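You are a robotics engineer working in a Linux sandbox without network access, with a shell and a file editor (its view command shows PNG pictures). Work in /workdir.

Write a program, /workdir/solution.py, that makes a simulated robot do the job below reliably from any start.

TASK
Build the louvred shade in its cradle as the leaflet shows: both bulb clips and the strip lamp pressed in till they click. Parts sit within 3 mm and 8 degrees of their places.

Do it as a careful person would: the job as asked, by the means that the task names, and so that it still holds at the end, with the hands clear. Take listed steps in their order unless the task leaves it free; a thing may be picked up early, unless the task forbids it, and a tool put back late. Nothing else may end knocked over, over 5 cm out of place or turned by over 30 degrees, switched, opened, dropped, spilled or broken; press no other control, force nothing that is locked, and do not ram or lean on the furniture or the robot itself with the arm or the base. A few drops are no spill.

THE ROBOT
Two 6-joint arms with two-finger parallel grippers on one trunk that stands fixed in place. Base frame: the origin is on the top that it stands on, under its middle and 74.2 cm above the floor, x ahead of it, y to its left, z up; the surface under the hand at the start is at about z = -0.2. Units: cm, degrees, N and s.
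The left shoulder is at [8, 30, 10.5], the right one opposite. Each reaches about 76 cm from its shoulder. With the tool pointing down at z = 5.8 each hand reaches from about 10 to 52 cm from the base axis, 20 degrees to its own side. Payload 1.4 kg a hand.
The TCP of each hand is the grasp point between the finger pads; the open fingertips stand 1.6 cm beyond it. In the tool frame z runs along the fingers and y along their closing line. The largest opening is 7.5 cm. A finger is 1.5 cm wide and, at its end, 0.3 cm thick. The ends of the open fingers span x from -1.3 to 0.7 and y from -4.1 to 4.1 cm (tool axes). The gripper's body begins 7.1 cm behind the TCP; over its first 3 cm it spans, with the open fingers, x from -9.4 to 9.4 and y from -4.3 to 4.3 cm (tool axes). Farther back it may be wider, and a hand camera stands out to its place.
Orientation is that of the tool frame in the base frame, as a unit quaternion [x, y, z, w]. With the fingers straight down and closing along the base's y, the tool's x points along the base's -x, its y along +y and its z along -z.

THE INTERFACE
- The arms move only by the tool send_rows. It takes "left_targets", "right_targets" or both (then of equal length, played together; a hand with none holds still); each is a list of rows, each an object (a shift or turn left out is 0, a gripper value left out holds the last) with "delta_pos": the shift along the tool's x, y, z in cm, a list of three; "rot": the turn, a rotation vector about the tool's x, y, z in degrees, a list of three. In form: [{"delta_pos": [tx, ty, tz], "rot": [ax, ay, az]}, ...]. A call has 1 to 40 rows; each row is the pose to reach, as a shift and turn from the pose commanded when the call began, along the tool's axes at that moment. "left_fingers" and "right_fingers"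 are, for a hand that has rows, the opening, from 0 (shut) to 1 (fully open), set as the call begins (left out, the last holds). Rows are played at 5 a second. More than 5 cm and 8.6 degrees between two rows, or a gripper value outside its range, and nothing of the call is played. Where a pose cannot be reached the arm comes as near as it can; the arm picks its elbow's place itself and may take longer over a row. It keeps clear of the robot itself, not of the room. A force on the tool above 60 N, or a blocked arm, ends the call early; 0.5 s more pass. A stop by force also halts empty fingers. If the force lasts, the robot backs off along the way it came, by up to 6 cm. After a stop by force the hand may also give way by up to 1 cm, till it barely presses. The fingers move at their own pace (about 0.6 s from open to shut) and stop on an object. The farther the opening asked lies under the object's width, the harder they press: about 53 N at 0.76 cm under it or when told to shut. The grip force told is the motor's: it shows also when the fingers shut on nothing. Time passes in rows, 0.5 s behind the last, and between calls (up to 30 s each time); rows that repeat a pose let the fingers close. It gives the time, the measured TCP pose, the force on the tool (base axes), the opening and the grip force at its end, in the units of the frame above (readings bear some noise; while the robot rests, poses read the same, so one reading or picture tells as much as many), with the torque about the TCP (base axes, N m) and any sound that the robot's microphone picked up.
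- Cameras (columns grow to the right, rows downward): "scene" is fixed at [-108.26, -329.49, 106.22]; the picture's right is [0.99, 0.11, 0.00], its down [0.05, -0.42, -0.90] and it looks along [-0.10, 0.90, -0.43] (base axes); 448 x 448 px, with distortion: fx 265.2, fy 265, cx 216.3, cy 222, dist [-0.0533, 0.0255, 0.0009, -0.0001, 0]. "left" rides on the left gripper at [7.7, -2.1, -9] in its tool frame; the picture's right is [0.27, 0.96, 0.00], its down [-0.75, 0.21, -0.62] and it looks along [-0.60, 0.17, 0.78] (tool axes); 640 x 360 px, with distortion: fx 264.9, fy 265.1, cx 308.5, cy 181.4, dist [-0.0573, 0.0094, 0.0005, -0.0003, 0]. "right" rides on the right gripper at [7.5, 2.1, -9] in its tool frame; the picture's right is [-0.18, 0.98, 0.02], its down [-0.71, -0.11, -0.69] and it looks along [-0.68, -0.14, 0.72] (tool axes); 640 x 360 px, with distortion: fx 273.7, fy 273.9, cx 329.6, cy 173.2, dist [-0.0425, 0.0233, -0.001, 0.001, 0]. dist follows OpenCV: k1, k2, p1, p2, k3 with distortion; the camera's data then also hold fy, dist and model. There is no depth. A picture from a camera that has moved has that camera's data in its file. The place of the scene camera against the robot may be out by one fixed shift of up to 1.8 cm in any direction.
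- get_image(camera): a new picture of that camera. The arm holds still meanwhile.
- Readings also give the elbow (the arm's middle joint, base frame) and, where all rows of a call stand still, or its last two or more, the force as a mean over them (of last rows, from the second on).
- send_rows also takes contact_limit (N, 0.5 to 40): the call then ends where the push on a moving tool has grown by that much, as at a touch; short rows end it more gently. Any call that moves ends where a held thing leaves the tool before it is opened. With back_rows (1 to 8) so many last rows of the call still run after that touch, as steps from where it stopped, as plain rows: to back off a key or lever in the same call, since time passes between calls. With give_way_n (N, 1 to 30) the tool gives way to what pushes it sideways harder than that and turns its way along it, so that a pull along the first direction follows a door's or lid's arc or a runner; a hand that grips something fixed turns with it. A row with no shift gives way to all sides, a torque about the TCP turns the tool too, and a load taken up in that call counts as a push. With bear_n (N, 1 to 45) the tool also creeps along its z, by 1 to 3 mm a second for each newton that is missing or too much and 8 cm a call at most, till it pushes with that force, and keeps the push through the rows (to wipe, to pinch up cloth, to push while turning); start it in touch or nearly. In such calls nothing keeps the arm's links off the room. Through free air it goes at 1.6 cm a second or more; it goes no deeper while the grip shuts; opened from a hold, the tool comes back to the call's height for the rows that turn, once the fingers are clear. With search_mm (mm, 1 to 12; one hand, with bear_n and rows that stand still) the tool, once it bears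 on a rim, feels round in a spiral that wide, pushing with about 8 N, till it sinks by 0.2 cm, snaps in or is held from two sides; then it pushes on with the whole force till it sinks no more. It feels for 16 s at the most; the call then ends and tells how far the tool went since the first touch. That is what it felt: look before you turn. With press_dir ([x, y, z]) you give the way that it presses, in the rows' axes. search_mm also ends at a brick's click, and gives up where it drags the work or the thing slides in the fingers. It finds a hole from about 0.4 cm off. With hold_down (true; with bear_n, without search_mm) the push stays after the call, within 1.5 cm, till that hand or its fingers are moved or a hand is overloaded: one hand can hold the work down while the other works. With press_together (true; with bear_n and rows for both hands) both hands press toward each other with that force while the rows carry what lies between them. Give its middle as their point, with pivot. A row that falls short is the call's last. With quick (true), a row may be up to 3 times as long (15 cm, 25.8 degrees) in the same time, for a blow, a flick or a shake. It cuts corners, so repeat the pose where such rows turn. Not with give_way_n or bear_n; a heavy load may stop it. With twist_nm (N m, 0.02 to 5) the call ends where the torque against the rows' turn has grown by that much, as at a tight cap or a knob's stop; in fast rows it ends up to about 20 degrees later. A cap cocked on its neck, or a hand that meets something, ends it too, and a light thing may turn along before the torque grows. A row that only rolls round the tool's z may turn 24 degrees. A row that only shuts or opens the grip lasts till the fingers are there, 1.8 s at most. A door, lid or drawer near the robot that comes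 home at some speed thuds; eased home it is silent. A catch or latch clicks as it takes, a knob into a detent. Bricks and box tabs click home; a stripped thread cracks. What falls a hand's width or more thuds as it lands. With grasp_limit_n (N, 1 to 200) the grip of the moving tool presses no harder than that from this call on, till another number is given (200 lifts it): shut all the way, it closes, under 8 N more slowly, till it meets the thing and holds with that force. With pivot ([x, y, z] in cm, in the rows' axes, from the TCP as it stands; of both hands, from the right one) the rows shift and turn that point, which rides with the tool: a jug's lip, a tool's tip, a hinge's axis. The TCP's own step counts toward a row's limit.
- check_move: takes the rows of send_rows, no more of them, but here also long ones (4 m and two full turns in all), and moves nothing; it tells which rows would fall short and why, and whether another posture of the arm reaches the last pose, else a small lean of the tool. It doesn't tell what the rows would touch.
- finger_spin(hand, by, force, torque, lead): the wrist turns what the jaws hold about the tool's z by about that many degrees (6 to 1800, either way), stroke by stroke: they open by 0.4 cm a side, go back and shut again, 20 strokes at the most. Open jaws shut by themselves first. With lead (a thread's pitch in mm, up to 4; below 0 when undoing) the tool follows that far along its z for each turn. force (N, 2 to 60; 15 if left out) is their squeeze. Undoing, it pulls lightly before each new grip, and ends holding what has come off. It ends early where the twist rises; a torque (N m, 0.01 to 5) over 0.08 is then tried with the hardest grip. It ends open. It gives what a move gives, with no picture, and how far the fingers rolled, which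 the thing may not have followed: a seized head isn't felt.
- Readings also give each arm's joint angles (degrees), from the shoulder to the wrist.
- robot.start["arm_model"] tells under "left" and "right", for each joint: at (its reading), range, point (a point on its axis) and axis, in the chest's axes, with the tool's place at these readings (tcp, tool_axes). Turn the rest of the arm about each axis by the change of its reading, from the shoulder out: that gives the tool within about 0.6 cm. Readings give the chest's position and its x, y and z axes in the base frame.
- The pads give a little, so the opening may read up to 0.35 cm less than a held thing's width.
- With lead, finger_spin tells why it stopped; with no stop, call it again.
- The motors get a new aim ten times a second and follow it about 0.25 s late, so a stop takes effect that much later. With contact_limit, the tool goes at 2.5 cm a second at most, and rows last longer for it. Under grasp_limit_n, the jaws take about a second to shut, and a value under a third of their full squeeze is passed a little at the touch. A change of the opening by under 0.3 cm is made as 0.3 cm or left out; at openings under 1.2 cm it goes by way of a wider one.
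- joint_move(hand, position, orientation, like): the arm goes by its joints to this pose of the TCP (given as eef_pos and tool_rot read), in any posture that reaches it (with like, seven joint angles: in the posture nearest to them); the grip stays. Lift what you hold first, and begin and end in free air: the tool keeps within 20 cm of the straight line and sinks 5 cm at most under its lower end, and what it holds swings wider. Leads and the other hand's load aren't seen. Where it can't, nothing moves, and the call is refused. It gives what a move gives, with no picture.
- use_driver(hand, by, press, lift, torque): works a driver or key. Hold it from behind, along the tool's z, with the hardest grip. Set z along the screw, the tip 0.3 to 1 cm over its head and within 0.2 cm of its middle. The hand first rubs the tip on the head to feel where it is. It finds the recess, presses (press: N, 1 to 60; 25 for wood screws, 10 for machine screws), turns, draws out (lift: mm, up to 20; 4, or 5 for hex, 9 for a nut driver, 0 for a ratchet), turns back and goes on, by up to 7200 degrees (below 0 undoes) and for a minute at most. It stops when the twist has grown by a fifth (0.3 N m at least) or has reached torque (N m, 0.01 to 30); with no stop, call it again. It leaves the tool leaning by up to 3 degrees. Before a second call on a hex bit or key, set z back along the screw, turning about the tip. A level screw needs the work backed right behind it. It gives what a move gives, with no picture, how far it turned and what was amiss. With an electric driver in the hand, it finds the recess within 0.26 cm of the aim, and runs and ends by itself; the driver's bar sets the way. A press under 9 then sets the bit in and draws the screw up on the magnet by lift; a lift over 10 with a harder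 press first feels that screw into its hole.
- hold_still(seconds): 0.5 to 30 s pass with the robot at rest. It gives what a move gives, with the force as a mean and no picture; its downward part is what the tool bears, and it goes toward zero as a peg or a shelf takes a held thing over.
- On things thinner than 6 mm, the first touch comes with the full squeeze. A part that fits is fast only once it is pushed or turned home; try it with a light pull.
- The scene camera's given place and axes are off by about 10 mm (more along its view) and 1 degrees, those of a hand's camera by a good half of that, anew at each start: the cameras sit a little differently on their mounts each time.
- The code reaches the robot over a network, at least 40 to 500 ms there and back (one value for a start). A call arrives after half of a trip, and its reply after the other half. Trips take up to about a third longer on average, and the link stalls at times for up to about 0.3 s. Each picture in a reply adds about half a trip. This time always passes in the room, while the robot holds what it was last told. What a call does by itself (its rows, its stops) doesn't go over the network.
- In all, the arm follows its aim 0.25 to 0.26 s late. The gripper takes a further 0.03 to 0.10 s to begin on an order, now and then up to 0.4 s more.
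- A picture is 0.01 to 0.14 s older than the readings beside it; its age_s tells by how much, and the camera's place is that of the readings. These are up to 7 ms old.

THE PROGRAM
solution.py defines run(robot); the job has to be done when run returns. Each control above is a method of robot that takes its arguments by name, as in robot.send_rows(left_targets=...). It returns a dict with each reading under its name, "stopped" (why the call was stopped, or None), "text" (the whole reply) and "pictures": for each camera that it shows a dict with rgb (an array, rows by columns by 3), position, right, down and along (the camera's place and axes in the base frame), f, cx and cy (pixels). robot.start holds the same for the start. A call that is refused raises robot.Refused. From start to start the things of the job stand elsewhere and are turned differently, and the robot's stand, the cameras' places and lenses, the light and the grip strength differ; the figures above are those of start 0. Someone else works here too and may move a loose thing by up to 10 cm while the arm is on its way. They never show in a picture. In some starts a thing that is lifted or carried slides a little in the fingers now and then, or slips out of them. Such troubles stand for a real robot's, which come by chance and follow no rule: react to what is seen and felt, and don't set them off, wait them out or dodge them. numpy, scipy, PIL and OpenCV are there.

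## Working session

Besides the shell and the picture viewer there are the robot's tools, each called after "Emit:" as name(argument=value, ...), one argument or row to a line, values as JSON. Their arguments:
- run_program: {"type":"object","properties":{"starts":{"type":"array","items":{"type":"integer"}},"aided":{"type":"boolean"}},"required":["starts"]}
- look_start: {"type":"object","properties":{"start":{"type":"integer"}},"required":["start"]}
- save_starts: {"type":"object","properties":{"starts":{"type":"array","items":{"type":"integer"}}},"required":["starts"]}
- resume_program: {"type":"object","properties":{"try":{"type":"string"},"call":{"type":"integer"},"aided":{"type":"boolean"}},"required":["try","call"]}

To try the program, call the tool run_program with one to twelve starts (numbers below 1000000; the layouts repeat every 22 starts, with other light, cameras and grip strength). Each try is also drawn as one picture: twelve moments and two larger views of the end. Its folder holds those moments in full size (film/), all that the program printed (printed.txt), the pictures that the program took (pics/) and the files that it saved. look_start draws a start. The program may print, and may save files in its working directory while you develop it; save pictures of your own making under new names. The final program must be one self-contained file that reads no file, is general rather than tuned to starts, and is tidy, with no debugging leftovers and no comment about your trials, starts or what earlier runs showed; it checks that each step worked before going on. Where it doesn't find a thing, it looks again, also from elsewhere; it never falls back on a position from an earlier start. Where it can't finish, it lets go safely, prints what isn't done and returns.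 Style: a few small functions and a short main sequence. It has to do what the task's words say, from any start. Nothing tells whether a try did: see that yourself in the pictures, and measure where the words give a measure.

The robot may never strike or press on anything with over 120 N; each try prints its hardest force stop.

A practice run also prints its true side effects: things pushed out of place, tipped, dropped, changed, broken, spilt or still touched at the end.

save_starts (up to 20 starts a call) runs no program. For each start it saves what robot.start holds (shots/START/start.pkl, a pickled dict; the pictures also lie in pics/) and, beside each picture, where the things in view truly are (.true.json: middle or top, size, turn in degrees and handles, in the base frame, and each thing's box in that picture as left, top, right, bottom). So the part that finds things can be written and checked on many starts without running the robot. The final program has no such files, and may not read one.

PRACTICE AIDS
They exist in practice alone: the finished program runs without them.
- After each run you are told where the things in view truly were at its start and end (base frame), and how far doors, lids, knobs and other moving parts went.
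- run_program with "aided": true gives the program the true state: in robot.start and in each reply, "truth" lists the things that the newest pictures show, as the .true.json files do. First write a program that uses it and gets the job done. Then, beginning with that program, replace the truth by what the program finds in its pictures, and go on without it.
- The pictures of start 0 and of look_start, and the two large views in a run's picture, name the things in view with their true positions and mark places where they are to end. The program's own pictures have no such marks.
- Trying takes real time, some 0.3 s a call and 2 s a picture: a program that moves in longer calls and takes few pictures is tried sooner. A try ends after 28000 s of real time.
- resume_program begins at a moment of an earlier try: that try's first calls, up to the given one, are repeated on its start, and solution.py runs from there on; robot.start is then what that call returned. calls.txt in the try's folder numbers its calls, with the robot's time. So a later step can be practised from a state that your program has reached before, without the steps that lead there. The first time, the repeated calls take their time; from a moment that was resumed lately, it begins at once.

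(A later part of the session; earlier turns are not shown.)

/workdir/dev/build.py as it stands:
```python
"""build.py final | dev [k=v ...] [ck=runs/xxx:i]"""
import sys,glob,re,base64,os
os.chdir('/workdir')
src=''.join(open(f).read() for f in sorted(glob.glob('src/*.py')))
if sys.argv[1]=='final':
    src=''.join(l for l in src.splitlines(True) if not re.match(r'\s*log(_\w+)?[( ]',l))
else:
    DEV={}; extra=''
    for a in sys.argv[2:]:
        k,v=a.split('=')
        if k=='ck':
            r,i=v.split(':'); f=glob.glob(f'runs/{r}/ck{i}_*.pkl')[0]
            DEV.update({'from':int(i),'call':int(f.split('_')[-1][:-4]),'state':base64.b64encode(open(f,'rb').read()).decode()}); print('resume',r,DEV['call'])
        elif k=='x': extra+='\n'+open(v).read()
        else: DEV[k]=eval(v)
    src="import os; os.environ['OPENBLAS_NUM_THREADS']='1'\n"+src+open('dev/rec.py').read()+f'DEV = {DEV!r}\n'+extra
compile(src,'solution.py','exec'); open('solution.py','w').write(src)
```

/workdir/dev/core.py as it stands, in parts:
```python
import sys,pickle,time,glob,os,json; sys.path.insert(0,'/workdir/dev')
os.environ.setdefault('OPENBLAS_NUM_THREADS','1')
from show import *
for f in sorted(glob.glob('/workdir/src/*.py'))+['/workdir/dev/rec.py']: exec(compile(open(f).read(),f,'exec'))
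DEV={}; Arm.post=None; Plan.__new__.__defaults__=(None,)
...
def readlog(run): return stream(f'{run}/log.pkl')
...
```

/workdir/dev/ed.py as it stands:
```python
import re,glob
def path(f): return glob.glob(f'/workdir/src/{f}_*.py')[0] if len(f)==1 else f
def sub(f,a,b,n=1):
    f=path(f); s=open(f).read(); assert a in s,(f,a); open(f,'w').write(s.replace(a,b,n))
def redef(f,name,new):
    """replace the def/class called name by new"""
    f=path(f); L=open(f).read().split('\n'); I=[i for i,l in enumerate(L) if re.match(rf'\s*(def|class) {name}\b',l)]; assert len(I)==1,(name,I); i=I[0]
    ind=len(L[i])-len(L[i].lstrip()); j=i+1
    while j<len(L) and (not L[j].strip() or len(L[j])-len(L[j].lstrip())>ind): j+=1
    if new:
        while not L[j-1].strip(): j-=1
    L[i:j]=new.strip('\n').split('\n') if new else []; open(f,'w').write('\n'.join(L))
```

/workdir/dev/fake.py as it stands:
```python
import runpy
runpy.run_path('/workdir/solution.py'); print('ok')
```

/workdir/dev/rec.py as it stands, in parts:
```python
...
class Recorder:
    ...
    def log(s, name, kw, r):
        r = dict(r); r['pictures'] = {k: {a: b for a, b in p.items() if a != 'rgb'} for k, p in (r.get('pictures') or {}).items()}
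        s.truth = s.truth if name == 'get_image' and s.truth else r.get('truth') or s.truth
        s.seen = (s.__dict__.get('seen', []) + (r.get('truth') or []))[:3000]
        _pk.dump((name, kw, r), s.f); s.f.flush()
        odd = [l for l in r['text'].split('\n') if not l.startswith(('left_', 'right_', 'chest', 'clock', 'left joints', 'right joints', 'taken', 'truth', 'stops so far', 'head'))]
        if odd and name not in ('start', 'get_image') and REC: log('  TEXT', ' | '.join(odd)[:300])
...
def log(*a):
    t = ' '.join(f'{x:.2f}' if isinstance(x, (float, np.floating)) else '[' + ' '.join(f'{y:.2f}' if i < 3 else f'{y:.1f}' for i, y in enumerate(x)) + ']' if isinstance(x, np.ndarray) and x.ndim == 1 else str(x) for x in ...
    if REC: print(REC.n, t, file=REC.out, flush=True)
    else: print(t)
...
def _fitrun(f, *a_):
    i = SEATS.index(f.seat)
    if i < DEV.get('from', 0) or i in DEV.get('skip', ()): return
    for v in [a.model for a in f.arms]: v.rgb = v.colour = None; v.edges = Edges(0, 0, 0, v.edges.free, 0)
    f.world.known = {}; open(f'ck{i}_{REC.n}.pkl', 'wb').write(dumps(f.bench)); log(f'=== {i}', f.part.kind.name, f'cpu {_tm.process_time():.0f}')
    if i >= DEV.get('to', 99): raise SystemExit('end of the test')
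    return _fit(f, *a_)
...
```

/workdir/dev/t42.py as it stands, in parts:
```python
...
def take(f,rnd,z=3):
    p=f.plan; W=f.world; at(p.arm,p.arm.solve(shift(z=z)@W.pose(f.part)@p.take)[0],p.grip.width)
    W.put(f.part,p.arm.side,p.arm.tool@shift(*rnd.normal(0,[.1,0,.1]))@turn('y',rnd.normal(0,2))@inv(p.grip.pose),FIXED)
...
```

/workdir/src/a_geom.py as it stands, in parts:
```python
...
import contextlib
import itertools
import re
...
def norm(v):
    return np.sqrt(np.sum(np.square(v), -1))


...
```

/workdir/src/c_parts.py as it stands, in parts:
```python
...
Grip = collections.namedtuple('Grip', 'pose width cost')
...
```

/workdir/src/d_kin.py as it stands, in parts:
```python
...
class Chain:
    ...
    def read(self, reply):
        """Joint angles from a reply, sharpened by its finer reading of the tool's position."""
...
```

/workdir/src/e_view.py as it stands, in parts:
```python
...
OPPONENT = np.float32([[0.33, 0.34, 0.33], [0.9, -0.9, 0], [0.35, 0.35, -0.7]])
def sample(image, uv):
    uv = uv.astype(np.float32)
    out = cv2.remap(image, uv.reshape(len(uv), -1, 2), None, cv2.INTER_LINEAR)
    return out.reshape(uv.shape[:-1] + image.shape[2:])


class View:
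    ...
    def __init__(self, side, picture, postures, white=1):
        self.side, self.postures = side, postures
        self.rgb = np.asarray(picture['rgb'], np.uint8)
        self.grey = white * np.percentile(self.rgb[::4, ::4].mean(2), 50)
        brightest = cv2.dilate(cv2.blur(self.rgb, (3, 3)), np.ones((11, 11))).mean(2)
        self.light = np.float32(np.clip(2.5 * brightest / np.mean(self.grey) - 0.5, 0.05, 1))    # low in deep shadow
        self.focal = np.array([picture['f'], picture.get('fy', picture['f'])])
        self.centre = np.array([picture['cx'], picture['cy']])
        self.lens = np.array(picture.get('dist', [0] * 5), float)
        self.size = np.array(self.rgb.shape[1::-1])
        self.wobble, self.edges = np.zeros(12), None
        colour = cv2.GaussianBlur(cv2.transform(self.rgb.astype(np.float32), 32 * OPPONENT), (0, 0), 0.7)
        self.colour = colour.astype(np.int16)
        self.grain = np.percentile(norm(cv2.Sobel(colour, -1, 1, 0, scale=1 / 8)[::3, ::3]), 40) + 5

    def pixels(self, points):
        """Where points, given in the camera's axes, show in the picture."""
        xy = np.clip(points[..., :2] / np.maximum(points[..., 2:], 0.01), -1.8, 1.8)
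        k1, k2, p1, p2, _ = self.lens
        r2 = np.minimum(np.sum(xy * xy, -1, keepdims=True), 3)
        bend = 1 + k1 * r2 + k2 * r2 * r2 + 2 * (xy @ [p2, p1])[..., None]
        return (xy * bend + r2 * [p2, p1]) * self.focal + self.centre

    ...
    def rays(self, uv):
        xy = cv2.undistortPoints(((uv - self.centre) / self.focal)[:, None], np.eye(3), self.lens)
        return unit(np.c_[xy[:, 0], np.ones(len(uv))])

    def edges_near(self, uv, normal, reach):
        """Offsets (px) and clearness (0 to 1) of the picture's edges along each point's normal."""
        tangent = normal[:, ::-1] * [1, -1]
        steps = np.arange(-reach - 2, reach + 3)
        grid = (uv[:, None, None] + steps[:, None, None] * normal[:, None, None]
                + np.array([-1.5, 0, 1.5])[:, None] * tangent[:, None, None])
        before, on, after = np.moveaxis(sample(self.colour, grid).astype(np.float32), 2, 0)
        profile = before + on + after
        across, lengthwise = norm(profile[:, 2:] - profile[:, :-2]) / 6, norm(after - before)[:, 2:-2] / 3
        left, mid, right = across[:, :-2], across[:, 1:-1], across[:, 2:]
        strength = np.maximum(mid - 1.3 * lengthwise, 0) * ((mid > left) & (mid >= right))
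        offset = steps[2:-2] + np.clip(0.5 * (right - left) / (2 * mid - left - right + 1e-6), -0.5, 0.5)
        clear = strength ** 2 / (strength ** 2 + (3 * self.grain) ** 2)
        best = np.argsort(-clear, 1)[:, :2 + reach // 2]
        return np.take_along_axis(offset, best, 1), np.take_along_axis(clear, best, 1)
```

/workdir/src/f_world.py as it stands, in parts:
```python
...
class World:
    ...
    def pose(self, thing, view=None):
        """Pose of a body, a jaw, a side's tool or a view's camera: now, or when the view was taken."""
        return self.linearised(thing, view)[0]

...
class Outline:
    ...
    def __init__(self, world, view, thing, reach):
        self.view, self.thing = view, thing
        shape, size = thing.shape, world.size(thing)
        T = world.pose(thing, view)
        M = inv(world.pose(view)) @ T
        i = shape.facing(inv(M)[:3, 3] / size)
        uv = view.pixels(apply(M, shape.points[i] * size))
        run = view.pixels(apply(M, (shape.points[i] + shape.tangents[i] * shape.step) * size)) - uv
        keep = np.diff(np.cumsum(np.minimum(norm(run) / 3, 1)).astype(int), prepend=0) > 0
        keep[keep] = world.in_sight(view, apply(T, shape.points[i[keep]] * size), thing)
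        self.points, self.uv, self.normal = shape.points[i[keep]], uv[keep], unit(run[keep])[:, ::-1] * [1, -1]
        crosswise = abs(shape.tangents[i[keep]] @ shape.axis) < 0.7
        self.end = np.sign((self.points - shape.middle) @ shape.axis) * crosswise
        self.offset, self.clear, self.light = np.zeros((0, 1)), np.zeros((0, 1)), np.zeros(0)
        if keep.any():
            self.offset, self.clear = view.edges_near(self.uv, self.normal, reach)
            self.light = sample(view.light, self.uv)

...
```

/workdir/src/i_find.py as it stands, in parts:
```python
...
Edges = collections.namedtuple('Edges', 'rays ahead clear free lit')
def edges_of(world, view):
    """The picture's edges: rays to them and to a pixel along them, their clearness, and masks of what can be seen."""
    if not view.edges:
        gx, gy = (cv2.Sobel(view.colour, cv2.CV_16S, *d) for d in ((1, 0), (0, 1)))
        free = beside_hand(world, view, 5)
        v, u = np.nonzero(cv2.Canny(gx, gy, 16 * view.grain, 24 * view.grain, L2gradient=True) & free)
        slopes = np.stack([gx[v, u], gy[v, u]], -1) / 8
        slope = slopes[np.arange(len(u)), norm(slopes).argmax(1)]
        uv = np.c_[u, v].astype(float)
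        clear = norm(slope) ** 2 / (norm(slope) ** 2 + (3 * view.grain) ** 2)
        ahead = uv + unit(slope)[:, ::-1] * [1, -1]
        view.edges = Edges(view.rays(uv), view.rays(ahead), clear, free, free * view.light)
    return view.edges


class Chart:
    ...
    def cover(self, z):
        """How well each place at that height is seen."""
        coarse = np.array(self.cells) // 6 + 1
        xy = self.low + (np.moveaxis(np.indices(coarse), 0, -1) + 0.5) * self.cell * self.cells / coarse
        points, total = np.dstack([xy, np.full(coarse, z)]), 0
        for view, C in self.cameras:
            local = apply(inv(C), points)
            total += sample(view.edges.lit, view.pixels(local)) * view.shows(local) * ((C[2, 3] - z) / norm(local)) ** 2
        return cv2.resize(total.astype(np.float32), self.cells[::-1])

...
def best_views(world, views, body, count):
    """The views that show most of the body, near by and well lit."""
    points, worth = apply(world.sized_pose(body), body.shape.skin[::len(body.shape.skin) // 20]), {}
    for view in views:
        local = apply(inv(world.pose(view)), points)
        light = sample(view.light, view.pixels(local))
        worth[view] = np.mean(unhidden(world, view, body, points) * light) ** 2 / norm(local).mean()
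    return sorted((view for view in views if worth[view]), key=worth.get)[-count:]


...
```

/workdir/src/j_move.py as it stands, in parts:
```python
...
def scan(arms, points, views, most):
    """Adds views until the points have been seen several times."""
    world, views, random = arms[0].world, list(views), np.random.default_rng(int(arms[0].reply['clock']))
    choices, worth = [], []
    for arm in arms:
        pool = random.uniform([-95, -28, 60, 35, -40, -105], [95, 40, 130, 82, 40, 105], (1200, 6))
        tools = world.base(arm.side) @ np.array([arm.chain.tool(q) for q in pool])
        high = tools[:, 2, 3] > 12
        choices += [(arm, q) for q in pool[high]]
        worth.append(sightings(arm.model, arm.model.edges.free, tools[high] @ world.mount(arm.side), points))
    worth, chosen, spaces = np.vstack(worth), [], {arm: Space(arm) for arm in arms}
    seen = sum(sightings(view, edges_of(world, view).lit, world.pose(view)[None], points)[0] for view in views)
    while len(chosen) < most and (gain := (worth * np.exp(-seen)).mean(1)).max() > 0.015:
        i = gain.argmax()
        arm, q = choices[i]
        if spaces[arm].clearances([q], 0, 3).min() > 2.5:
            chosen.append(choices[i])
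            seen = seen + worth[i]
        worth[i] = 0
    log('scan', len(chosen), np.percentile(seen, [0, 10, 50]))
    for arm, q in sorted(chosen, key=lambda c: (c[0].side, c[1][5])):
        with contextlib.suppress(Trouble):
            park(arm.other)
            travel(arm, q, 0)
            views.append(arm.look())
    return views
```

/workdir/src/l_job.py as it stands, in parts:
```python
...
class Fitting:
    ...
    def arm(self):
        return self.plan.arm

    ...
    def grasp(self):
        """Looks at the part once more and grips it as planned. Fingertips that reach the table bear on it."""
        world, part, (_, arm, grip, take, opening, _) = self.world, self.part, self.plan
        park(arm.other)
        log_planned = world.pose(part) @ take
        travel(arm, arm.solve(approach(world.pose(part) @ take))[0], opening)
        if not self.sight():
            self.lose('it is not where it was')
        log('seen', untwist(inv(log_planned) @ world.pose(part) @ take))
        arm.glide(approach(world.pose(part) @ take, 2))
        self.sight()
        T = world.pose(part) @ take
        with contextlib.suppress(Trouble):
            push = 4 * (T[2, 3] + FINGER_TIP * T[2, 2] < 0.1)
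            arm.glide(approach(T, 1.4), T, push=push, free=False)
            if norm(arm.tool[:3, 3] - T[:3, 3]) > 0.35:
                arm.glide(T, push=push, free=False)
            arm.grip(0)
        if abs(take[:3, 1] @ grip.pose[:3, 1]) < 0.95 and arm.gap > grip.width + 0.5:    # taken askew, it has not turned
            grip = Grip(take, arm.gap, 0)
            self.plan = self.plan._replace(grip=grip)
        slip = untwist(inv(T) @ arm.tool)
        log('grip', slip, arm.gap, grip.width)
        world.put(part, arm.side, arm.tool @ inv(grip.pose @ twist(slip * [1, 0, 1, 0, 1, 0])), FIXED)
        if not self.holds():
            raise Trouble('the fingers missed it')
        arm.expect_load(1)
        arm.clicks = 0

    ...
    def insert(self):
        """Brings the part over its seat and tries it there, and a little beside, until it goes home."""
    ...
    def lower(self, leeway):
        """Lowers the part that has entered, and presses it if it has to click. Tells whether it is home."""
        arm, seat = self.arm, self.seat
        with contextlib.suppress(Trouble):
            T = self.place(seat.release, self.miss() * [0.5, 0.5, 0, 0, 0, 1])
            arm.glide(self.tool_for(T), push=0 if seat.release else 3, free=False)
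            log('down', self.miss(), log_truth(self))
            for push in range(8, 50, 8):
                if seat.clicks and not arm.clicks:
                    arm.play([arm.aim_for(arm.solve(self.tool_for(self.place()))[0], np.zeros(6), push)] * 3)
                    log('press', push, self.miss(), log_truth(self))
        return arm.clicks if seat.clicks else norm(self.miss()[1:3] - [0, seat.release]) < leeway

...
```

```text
truly, at the start (base frame, cm): slotted trough middle [38.7, 25.8, 2.9], turned 10.0 degrees; brass louvre middle [34.5, -31.3, 1.9], turned 1.0 degrees; brass louvre middle [37.8, -31.2, 1.9], turned 1.0 degrees; brass louvre middle [40.9, -31.1, 1.9], turned 1.0 degrees; brass louvre middle [43.9, -31.1, 1.9], turned 1.0 degrees; brass louvre middle [47.2, -31.0, 1.9], turned 1.0 degrees; brass louvre middle [50.1, -30.9, 1.9], turned 1.0 degrees; walnut end cheek middle [31.4, -31.3, 3.8], turned 1.0 degrees; walnut end cheek middle [53.4, -30.9, 3.8], turned 1.0 degrees; bulb clip middle [44.7, -24.2, 0.9], turned 169.0 degrees; strip lamp middle [49.9, -3.9, 2.3], turned -89.0 degrees; dimmer packet middle [28.2, -50.5, 1.4], turned -19.0 degrees; white spares box left front ear middle [41.3, -60.2, 0.1], turned to -0.0 degrees (shut 90.0, open 0.0); leaflet middle [64.1, -3.2, 13.2], turned -87.0 degrees; white spares box inner wall middle [27.4, -61.0, 0.1], turned to 0.0 degrees (shut 90.0, open 0.0); white spares box wall top middle [28.5, -63.4, 0.1], turned to 0.0 degrees (shut 90.0, open 0.0)
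truly, at the end (base frame, cm): slotted trough middle [38.3, -7.2, 4.1], turned -89.0 degrees; brass louvre middle [38.3, -8.9, 6.8], turned 91.0 degrees; brass louvre middle [38.4, -15.5, 6.8], turned 92.0 degrees; brass louvre middle [38.4, -12.2, 6.8], turned 91.0 degrees; brass louvre middle [38.2, -5.5, 6.8], turned 91.0 degrees; brass louvre middle [38.1, -2.2, 6.8], turned 91.0 degrees; brass louvre middle [38.1, 1.2, 6.8], turned 92.0 degrees; walnut end cheek middle [37.9, 6.5, 5.1], turned 92.0 degrees; walnut end cheek middle [38.6, -20.9, 5.1], turned -88.0 degrees; strip lamp middle [38.3, -7.2, 3.8], turned -89.0 degrees; dimmer packet middle [28.2, -50.5, 1.4], turned -19.0 degrees; white spares box inner wall middle [27.4, -61.0, 0.1], turned to 0.0 degrees (shut 90.0, open 0.0); white spares box wall top middle [28.5, -63.4, 0.1], turned to 0.0 degrees (shut 90.0, open 0.0); white spares box left front ear middle [41.3, -60.2, 0.1], turned to -0.0 degrees (shut 90.0, open 0.0); white spares box front wall middle [29.6, -65.8, 0.1], turned to -0.0 degrees (shut 90.0, open 0.0); white spares box left side middle [45.2, -68.6, 0.1], turned to 0.0 degrees (shut 90.0, open 0.0)
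truly, parts that move: white spares box left front ear turns from 90 (shut) to 0 (open) degrees: -0 at the start, -0 to -0 on the way, -0 at the end; white spares box inner wall turns from 90 (shut) to 0 (open) degrees: 0 at the start, 0 to 0 on the way, 0 at the end; white spares box wall top turns from 90 (shut) to 0 (open) degrees: 0 at the start, 0 to 0 on the way, 0 at the end; white spares box front wall turns from 90 (shut) to 0 (open) degrees: -0 at the start, -0 to -0 on the way, -0 at the end; white spares box left side turns from 90 (shut) to 0 (open) degrees: 0 at the start, 0 to 0 on the way, 0 at the end; white spares box right front ear turns from 90 (shut) to 0 (open) degrees: -0 at the start, -0 to -0 on the way, -0 at the end
The shade is built.

start 169: the program ran to its end; ended at 1016 s after 485 calls; force stops 0; side effects: none; picture: runs/041_start169/film.png
truly, at the start (base frame, cm): slotted trough middle [34.5, 24.4, 2.5], turned 97.0 degrees; brass louvre middle [32.3, -32.3, 1.5], turned -3.0 degrees; brass louvre middle [35.3, -32.4, 1.5], turned -3.0 degrees; brass louvre middle [38.4, -32.6, 1.5], turned -3.0 degrees; brass louvre middle [41.5, -32.7, 1.5], turned -3.0 degrees; walnut end cheek middle [22.8, -31.8, 3.4], turned -3.0 degrees; walnut end cheek middle [44.8, -32.9, 3.4], turned -3.0 degrees; strip lamp middle [42.9, -5.7, 1.9], turned -93.0 degrees; dimmer packet middle [27.0, -45.3, 1.0], turned 21.0 degrees; leaflet middle [56.9, -5.2, 12.8], turned -92.0 degrees; white spares box inner wall middle [26.2, -54.4, -0.3], turned to 0.0 degrees (shut 90.0, open 0.0); white spares box wall top middle [25.5, -57.0, -0.3], turned to 0.0 degrees (shut 90.0, open 0.0); white spares box left front ear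 middle [37.4, -62.8, -0.3], turned to -0.0 degrees (shut 90.0, open 0.0); white spares box front wall middle [24.8, -59.6, -0.3], turned to -0.0 degrees (shut 90.0, open 0.0); white spares box left side middle [34.9, -71.7, -0.3], turned to 0.0 degrees (shut 90.0, open 0.0); white spares box middle [22.4, -68.3, -0.3], turned 164.0 degrees
truly, at the end (base frame, cm): slotted trough middle [31.3, -8.2, 3.8], turned 87.0 degrees; brass louvre middle [31.0, -16.5, 6.4], turned 87.0 degrees; brass louvre middle [31.1, -13.2, 6.4], turned 87.0 degrees; brass louvre middle [31.2, -9.8, 6.4], turned 87.0 degrees; brass louvre middle [31.7, 0.2, 6.4], turned 87.0 degrees; brass louvre middle [31.4, -6.5, 6.4], turned 87.0 degrees; brass louvre middle [31.5, -3.1, 6.4], turned 88.0 degrees; walnut end cheek middle [30.7, -21.9, 4.7], turned 87.0 degrees; walnut end cheek middle [32.0, 5.5, 4.7], turned 87.0 degrees; strip lamp middle [31.3, -8.2, 3.4], turned -93.0 degrees; dimmer packet middle [27.0, -45.3, 1.0], turned 21.0 degrees; white spares box inner wall middle [26.2, -54.4, -0.3], turned to 0.0 degrees (shut 90.0, open 0.0); white spares box wall top middle [25.5, -57.0, -0.3], turned to 0.0 degrees (shut 90.0, open 0.0); white spares box front wall middle [24.8, -59.6, -0.3], turned to -0.0 degrees (shut 90.0, open 0.0); white spares box left front ear middle [37.4, -62.8, -0.3], turned to -0.0 degrees (shut 90.0, open 0.0); white spares box right side middle [9.9, -64.8, -0.3], turned to 0.0 degrees (shut 90.0, open 0.0)
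truly, parts that move: white spares box inner wall turns from 90 (shut) to 0 (open) degrees: 0 at the start, 0 to 0 on the way, 0 at the end; white spares box wall top turns from 90 (shut) to 0 (open) degrees: 0 at the start, 0 to 0 on the way, 0 at the end; white spares box left front ear turns from 90 (shut) to 0 (open) degrees: -0 at the start, -0 to -0 on the way, -0 at the end; white spares box front wall turns from 90 (shut) to 0 (open) degrees: -0 at the start, -0 to -0 on the way, -0 at the end; white spares box left side turns from 90 (shut) to 0 (open) degrees: 0 at the start, 0 to 0 on the way, 0 at the end; white spares box right side turns from 90 (shut) to 0 (open) degrees: 0 at the start, 0 to 0 on the way, 0 at the end; white spares box right front ear turns from 90 (shut) to 0 (open) degrees: -0 at the start, -0 to -0 on the way, -0 at the end; white spares box back wall turns from 90 (shut) to 0 (open) degrees: -0 at the start, -0 to -0 on the way, -0 at the end
The shade is built.
```

```bash
cd /workdir; ls -la runs/041_start179 | head -20; cat runs/041_start179/printed.txt | tail -5; tail -5 runs/041_start179/log.txt; tail -3 runs/041_start179/calls.txt; dmesg 2>/dev/null | tail -5; cat src/h_calib.py; free -m
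```

```text
total 1332
drwxr-xr-x   4 agent agent   4096 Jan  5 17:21 .
drwxr-xr-x 149 agent agent   4096 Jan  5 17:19 ..
-rw-r--r--   1 agent agent   1316 Jan  1  1970 calls.txt
-rw-r--r--   1 agent agent  34527 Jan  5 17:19 ctl.pkl
drwxr-xr-x   2 agent agent   4096 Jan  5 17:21 film
-rw-r--r--   1 agent agent 923100 Jan  1  1970 film.png
-rw-r--r--   1 agent agent 260676 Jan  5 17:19 log.pkl
-rw-r--r--   1 agent agent      0 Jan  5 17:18 log.txt
-rw-r--r--   1 agent agent      0 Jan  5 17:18 looks.pkl
drwxr-xr-x   2 agent agent   4096 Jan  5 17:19 pics
-rw-r--r--   1 agent agent      0 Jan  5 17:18 printed.txt
-rw-r--r--   1 agent agent 115478 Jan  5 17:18 solution.py
64 106.8 s send_rows
65 106.8 s get_image
66 111.1 s send_rows
# ---------------------------------------------------------------- calibration from overlapping pictures

SLOPE = np.array([0, 1, -0.73])    # across the leaflet


def beside_hand(world, view, margin):
    """Mask of the pixels that stay margin pixels clear of the camera's own hand."""
    w, h = view.size // 8
    uv = np.mgrid[:h, :w][::-1].reshape(2, -1).T * 8 + 3.5
    points = apply(world.pose(view), 30 * view.rays(np.clip(uv, 6, view.size - 7)))
    seen = world.in_sight(view, points, solids=world.jaws[view.side]).reshape(h, w).astype(np.uint8)
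    return cv2.erode(cv2.resize(seen, tuple(view.size)), np.ones((2 * margin + 1,) * 2))


def features(world, view):
    """Rays to the distinctive spots of a picture, and how each looks; or None."""
    grey = np.uint8(255 * (cv2.cvtColor(view.rgb, cv2.COLOR_RGB2GRAY) / 255) ** 0.6)
    sift = cv2.SIFT_create(800, contrastThreshold=0.012, edgeThreshold=8, enable_precise_upscale=True)
    keys, looks = sift.detectAndCompute(grey, beside_hand(world, view, 12))
    if len(keys) < 10:
        return None
    return view.rays(np.array([k.pt for k in keys])), np.sqrt(looks / looks.sum(1, keepdims=True))


def match(world, views, found):
    """The overlap of two views, if enough of their features agree."""
    (a, looks_a), (b, looks_b) = found
    A, B = (world.pose(v) for v in views)
    baseline = A[:3, 3] - B[:3, 3]
    skew = cross(a @ A[:3, :3].T, baseline).astype(np.float32) @ (B[:3, :3] @ b.T).astype(np.float32)
    alike = (looks_a @ looks_b.T) * (abs(skew) < 2 + 0.15 * norm(baseline))
    i, j = np.arange(len(a)), alike.argmax(1)
    best, mutual = alike[i, j], alike.argmax(0)[j] == i
    alike[i, j] = 0
    good = mutual & (best > 0.85) & (1 - best < 0.62 * (1 - alike.max(1))) & (norm(a - b[j]) > 0.04)
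    a, b = a[good], b[j[good]]
    if len(a) < 12:
        return None
    agree = cv2.findEssentialMat(a[:, :2] / a[:, 2:], b[:, :2] / b[:, 2:], np.eye(3), cv2.USAC_MAGSAC, 0.99, 0.004)[1]
    if agree is not None and agree.sum() >= max(11, 0.4 * len(a)):
        return Overlap(views, [rays[agree.ravel() > 0] for rays in (a, b)])


def calibrate(world, arms, views):
    """Finds the errors of arms and cameras. Returns the overlaps of the views."""
    found = {v: f for v in views if (f := features(world, v))}
    overlaps = [o for pair in itertools.combinations(found, 2) if (o := match(world, pair, [found[v] for v in pair]))]
    world.adjust(views, lambda blur: overlaps, (30, 10, 3, 1))
    for arm in arms:
        own = [v for v in views if v.side == arm.side]
        world.fit(own[1:7:2], world.jaws[arm.side][:2], (8, 4, 2, 1.2))
        grey = np.median([np.median(v.rgb[beside_hand(world, v, 0) == 0], 0) for v in own], 0)
        arm.white = grey / grey.mean()
        for view in own:
            view.grey = view.grey * arm.white
    return overlaps


def meeting_points(world, overlap):
    A, B = (world.pose(v) for v in overlap.views)
    a, b, baseline = overlap.rays[0] @ A[:3, :3].T, overlap.rays[1] @ B[:3, :3].T, B[:3, 3] - A[:3, 3]
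    n = cross(a, b)
    distance = np.sum(cross(baseline, b) * n, 1) / norm(n) ** 2
    return (A[:3, 3] + a * distance[:, None])[(abs(unit(n) @ baseline) < 0.2) & (norm(n) > 0.15) & (distance > 0)]


def easel_pose(world, overlaps, yaws=range(-180, 1), near=None):
    """The middle of the foot of the leaflet: of the steep slope with the most features, the part near a place."""
    points = np.vstack([meeting_points(world, overlap) for overlap in overlaps])
    points, near, votes = points[points[:, 2] > 2], np.median(points, 0) if near is None else near, []
    for yaw in yaws:
        feet = np.sort(apply(turn('z', -yaw), points) @ SLOPE)
        count = np.searchsorted(feet, feet + 0.3) - np.searchsorted(feet, feet - 0.3)
        votes.append((count.max(), yaw, feet[count.argmax()]))
    _, yaw, foot = max(votes)
    points, near = (apply(turn('z', -yaw), p) for p in (points, near))
    xs = points[(abs(points @ SLOPE - foot) < 0.6) & (abs(points[:, 0] - near[0]) < 32), 0]
    return turn('z', yaw) @ shift(np.percentile([*xs, near[0]], [3, 97]).mean(), foot)


               total        used        free      shared  buff/cache   available
Mem:            3983         371        3289          13         569        3611
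Swap:              0           0           0
```

```bash
cd /workdir && python - <<'E'
import sys; sys.path.insert(0,'/workdir/dev')
from ed import *
sub('a','import itertools','import functools\nimport itertools')
sub('e',"        self.light = np.float32(np.clip(2.5 * brightest / np.mean(self.grey) - 0.5, 0.05, 1))    # low in deep shadow\n",
"        self.light = np.uint8(np.clip(250 * brightest / np.mean(self.grey) - 50, 5, 100))\n")
sub('e','''        colour = cv2.GaussianBlur(cv2.transform(self.rgb.astype(np.float32), 32 * OPPONENT), (0, 0), 0.7)
        self.colour = colour.astype(np.int16)
        self.grain = np.percentile(norm(cv2.Sobel(colour, -1, 1, 0, scale=1 / 8)[::3, ::3]), 40) + 5
''','''        self.grain = np.percentile(norm(cv2.Sobel(self.colour(), -1, 1, 0)[::3, ::3] / 8), 40) + 5

    @functools.lru_cache(8)
    def colour(self):
        """The picture, smoothed, as lightness and two colour contrasts."""
        return np.int16(cv2.GaussianBlur(cv2.transform(np.float32(self.rgb), 32 * OPPONENT), (0, 0), 0.7))

    def lighting(self, uv):
        """How well pixels are lit: 1, but less in deep shadow."""
        return sample(self.light, uv) / 100
''')
sub('e','sample(self.colour, grid)','sample(self.colour(), grid)')
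sub('f','sample(view.light, self.uv)','view.lighting(self.uv)')
sub('i','cv2.Sobel(view.colour,','cv2.Sobel(view.colour(),')
sub('i',"view.edges = Edges(view.rays(uv), view.rays(ahead), clear, free, free * view.light)","view.edges = Edges(*map(np.float32, (view.rays(uv), view.rays(ahead), clear)), free, free * view.light)")
sub('i',"return cv2.resize(total.astype(np.float32), self.cells[::-1])","return cv2.resize(np.float32(total / 100), self.cells[::-1])")
sub('i',"light = sample(view.light, view.pixels(local))","light = view.lighting(view.pixels(local))")
sub('j',"points)[0] for view in views)\n","points)[0] for view in views) / 100\n")
sub('l','''        if abs(take[:3, 1] @ grip.pose[:3, 1]) < 0.95 and arm.gap > grip.width + 0.5:    # taken askew, it has not turned
            grip = Grip(take, arm.gap, 0)''','''        if abs(take[:3, 1] @ grip.pose[:3, 1]) < 0.95 and arm.gap > grip.width + 0.5:
            grip = Grip(take, arm.gap, 0)    # taken askew, it has not turned''')
sub('/workdir/dev/rec.py',"v.rgb = v.colour = None","v.rgb = None")
E
grep -n "\.colour\|\.light" dev/show.py dev/core.py | head; OPENBLAS_NUM_THREADS=1 python dev/t55.py 041_start178 | tail -10; head -45 dev/rec.py | cut -c1-200
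```

```text
views cpu 1 now 139 peak 138
cal cpu 10 now 152 peak 192
chart cpu 11 now 220 peak 239
0.7428584038891363
reflector cpu 14 now 256 peak 256
0.5742464884314639
lamp cpu 18 now 256 peak 256
chart cpu 18 now 261 peak 266
0.58761215406075
clip cpu 22 now 288 peak 288


import pickle as _pk, time as _tm, traceback as _tb, io as _io, base64 as _b64, zlib as _zl
cv2.setNumThreads(1)
np.set_printoptions(precision=2, suppress=True, linewidth=250)
REC = None
class Recorder:
    def __init__(s, robot, n=0):
        s.r = robot; s.start = robot.start; s.Refused = robot.Refused; s.f = open('log.pkl', 'wb'); s.n = n; s.truth = []; s.out = open('log.txt', 'w'); s.views = open('looks.pkl', 'wb'); s.log('start
    def log(s, name, kw, r):
        r = dict(r); r['pictures'] = {k: {a: b for a, b in p.items() if a != 'rgb'} for k, p in (r.get('pictures') or {}).items()}
        s.truth = s.truth if name == 'get_image' and s.truth else r.get('truth') or s.truth
        s.seen = (s.__dict__.get('seen', []) + (r.get('truth') or []))[:3000]
        _pk.dump((name, kw, r), s.f); s.f.flush()
        odd = [l for l in r['text'].split('\n') if not l.startswith(('left_', 'right_', 'chest', 'clock', 'left joints', 'right joints', 'taken', 'truth', 'stops so far', 'head'))]
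        if odd and name not in ('start', 'get_image') and REC: log('  TEXT', ' | '.join(odd)[:300])
    def __getattr__(s, name):
        if name.startswith('__'): raise AttributeError(name)
        def call(**kw):
            r = getattr(s.r, name)(**kw); s.n += 1; s.log(name, kw, r); return r
        return call
def log(*a):
    t = ' '.join(f'{x:.2f}' if isinstance(x, (float, np.floating)) else '[' + ' '.join(f'{y:.2f}' if i < 3 else f'{y:.1f}' for i, y in enumerate(x)) + ']' if isinstance(x, np.ndarray) and x.ndim == 1 
    if REC: print(REC.n, t, file=REC.out, flush=True)
    else: print(t)
def log_found(w, b, score, least, state):
    w.restore(state); log('find', b.kind.name, score, least, w.middle(b) if b.home is not None else '')
def log_trouble(t):
    log('TROUBLE', t); DEV['troubles'] = DEV.get('troubles', 99) - 1
    if DEV['troubles'] < 0: raise SystemExit('too many troubles')
def log_truth(f):
    tr = [t for t in REC.truth if t['name'].endswith('trough')]; ps = [t for t in REC.truth if t['name'].endswith(f.part.kind.name) or f.part.kind.name in t['name']]
    if not tr or not ps: return ''
    m = apply(inv(f.world.pose(f.world.stand)), f.world.middle(f.part)); p = min(ps, key=lambda t: norm(t['centre'] - m)); t = tr[0]
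    if p is t: return f"T{t['centre']} {t['yaw']} {t['tilt']}"
    R = getattr(f.world, 'gauge', np.eye(3)) @ f.world.pose(f.base)[:3, :3]; s = f.world.scale
    d = (np.array(p['centre']) - t['centre']) @ R + [-f.seat.x * s, 0, (RIM / 2 - f.seat.z - f.part.shape.middle[2]) * s]
    return f"T({d[0]:.2f} {d[1]:.2f} {d[2]:.2f} y{(p['yaw'] - t['yaw'] + 90) % 180 - 90:.0f} t{p['tilt']})"
def overlay(world, view, things, z=1.5, g=0.6):
    im = cv2.resize(np.uint8(255 * (np.arange(256) / 255) ** g)[view.rgb], None, fx=z, fy=z, interpolation=cv2.INTER_CUBIC)
    for t in things:
        o = Outline(world, view, t, 6)
        for (u, v), m in zip(o.uv, o.marks()):
            cv2.circle(im, (int((u + .5) * z), int((v + .5) * z)), 1 if z > 1.6 else 0, (0, 255, 0) if m > 0.3 else (255, 0, 255), -1)
    return im
```

```bash
cd /workdir && cat > dev/sum.py <<'E'
import sys,re,glob
for d in sorted(glob.glob(f'/workdir/runs/{sys.argv[1]}*')):
    L=open(d+'/log.txt').read(); out=[]
    for seg in re.split(r'\n\d+ === ',L)[1:]:
        i=seg.split()[0]; p=len(re.findall(r' peck ',seg)); c=re.findall(r'check \w+ (\d+)',seg); t=len(re.findall('TROUBLE',seg)); pr=re.findall(r'press (\d+)',seg); st=''.join(re.findall(r' grip ',seg)).count('grip')
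        out.append(f"{i}:{p}"+('c' if any(x!='2' for x in c) else '')+'!'*t+(f'p{pr[-1]}' if pr else '')+(f'g{st}' if st>1 else ''))
    f=[float(x) for x in re.findall(r'find \w+ (\S+)',L.split('===')[0])]
    print(d[-3:],' '.join(out),'|',re.findall(r'END cpu (\d+)',L))
E
python dev/sum.py 041; python dev/sum.py 037
```

```text
169 0:1 1:1 2:1p16g3 3:1p16 4:1p40 5:1 6:1 7:1 8:1 9:1c 10:1 11:1c 12:1c | ['137']
176 0:1 1:2!g2 2:1p40g2 3:1!p40g3 4:1p32 5:1 6:2 7:2c 8:1 9:1c 10:1 11:2 12:2c | ['135']
177 0:1 1:2 2:1p40g2 3:1p40g2 4:1p32 5:1c 6:1 7:1 8:1 9:1 10:1c 11:2 12:1c | ['119']
178 0:1 1:1 2:1p40g3 3:2p48g3 4:1p24 5:1 6:1 7:1 8:1c 9:3 10:1 11:1c 12:1c | ['124']
179  | []
180 0:1 1:1 2:1p40g2 3:1p48g3 4:1p16 5:1 6:1 7:1 8:1 9:1 10:1 11:1 12:1c | ['138']
181 0:1 1:1 2:3p16g3 3:1p32g2 4:1p16 5:2 6:1 7:1c 8:1 9:1 10:1 11:1c 12:1c | ['109']
182 0:1 1:1 2:3!p16g2 3:1p40g3 4:1p16 5:1 6:1 7:2c 8:1 9:1 10:1c 11:1c 12:1c | ['127']
183 0:1 1:1 2:1p40g2 3:1p40g3 4:1p24 5:1c 6:1 7:1c 8:1 9:2c 10:1 11:1 12:1c | ['119']
184 0:1 1:1 2:1p24g3 3:1p40g3 4:1p16 5:2 6:1 7:1c 8:1 9:1 10:1 11:1 12:2c | ['136']
185 0:1 1:1 2:1p48g3 3:1p40g3 4:1p32 5:1 6:1 7:1 8:1 9:1c 10:1c 11:1c 12:2c | ['132']
186 0:1 1:1 2:1p48g2 3:1p24g3 4:1p40 5:1 6:1 7:1c 8:4 9:1c 10:1c 11:1c 12:1c | ['130']
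165 0:1 1:1 2:1p16g2 3:1p16g2 4:1p40 5:1 6:1 7:1c 8:1 9:1 10:1 11:1c 12:2c | ['129']
166 0:1 1:0!!!!!!!!!!!!!!!g2 | ['148']
167 0:1 1:1 2:1p16g2 3:1p16g3 4:1p40 5:1c 6:1 7:1 8:1 9:1 10:1 11:1c 12:1c | ['161']
168 0:1 1:1 2:1p48g2 3:1p40g2 4:1p24 5:1 6:1 7:1c 8:2c 9:1 10:1c 11:3 12:1c | ['104']
169 0:1 1:2 2:1p16g3 3:0!!!!!!!!!!!!!!! | ['176']
170 0:1 1:1 2:1p24g2 3:1!p24g3 4:1p32 5:2 6:1 7:1 8:1 9:1 10:1c 11:1c 12:1c | ['124']
171 0:1 1:1! 2:1p24g2 3:1p16g2 4:1p24 5:21!! 6:1 7:1c 8:1 9:1 10:1c 11:1 12:1c | ['157']
172 0:1 1:1 2:1p24g3 3:1p24g3 4:1!!p16 5:2 6:2 7:2c 8:2 9:1c 10:1c 11:1 12:1c | ['164']
173 0:1!g2 1:1 2:1p40g2 3:1p40g3 4:1p16 5:3c 6:1 7:1c 8:1c 9:2 10:2c 11:1c 12:1c | ['135']
174 0:1 1:1 2:1p24g2 3:1p24g2 4:1p40 5:1 6:1c 7:3c 8:2c 9:1 10:1 11:1c 12:2c | ['119']
175 0:1!g2 1:1 2:2p8g2 3:1p16g2 4:2p32 5:1 6:1 7:1 8:1 9:1 10:1 11:1c 12:3c | ['119']
```

```bash
cd /workdir && python - <<'E'
exec(open('/workdir/dev/core.py').read())
import re
for d in sorted(glob.glob('/workdir/runs/041*'))+glob.glob('/workdir/runs/037*168'):
    L=readlog(d); ns=[int(x) for x in re.findall(r'(\d+) press 48',open(d+'/log.txt').read())]
    for n in ns:
        side='left' if 'left_targets' in L[n][1] else 'right'
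        print(d[-3:],side,[round(L[k][2][side+'_wrist_force'][2]) for k in range(n-6,n+1)])
E
dev/l 041_start176 0 3000 'zzz' 3000 | grep -B8 -A6 "fell short" | cut -c1-200 | head -40
```

```text
178 left [4, 5, 13, 21, 29, 34, 42]
180 left [3, 4, 14, 22, 30, 36, 41]
185 left [3, 5, 13, 22, 29, 35, 42]
186 right [4, 11, 16, 23, 28, 36, 46]
168 left [2, 6, 15, 23, 29, 37, 42]
196 press 16 [-.08 .05 .20 .2 .1 -.1] T(-.02 .05 .16 y0 t0)
197 press 24 [-.02 .16 .36 .4 0 -.1] T(-.02 .05 .16 y0 t0)
198 press 32 [-.20 0 .07 0 .5 -.1] T(-.02 .05 .16 y0 t0)
199   TEXT heard: snap
199 press 40 [-.10 -.19 0 -.1 .7 -.4] T(-.02 .05 .06 y0 t0)
202 === 3 clip cpu 94
202 plan 1 right 87.17 102.16 4.69 [21.60 -3.60 .36 0 25.0 0] cpu 94
205   TEXT right hand out of reach, approached as far as the arm can: row 14 (row 14: joint 4 at its end (1 is at the shoulder); short by .3 cm and 1.0 degrees)
206 TROUBLE the arm fell short
206 plan 2 right 33.49 95.79 4.69 [19.38 -19.96 .86 -46.7 80.9 46.7] cpu 96
208   view clip [.54 .49 .45]
208 seen [0 0 0 0 0 -.2]
210   view clip [.49 .45 .41]
212 grip [.04 -.03 .01 0 .2 0] 2.66 2.69
213 load .88
```

```bash
cd /workdir && sed -i 's/for push in range(8, 50, 8):/for push in (8, 16, 24, 32, 40, 48, 54, 60):/' src/l_job.py && python dev/build.py dev troubles=14 && python dev/fake.py && rm -rf bak/src_042 && cp -r src bak/src_042
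```

```text
ok
```

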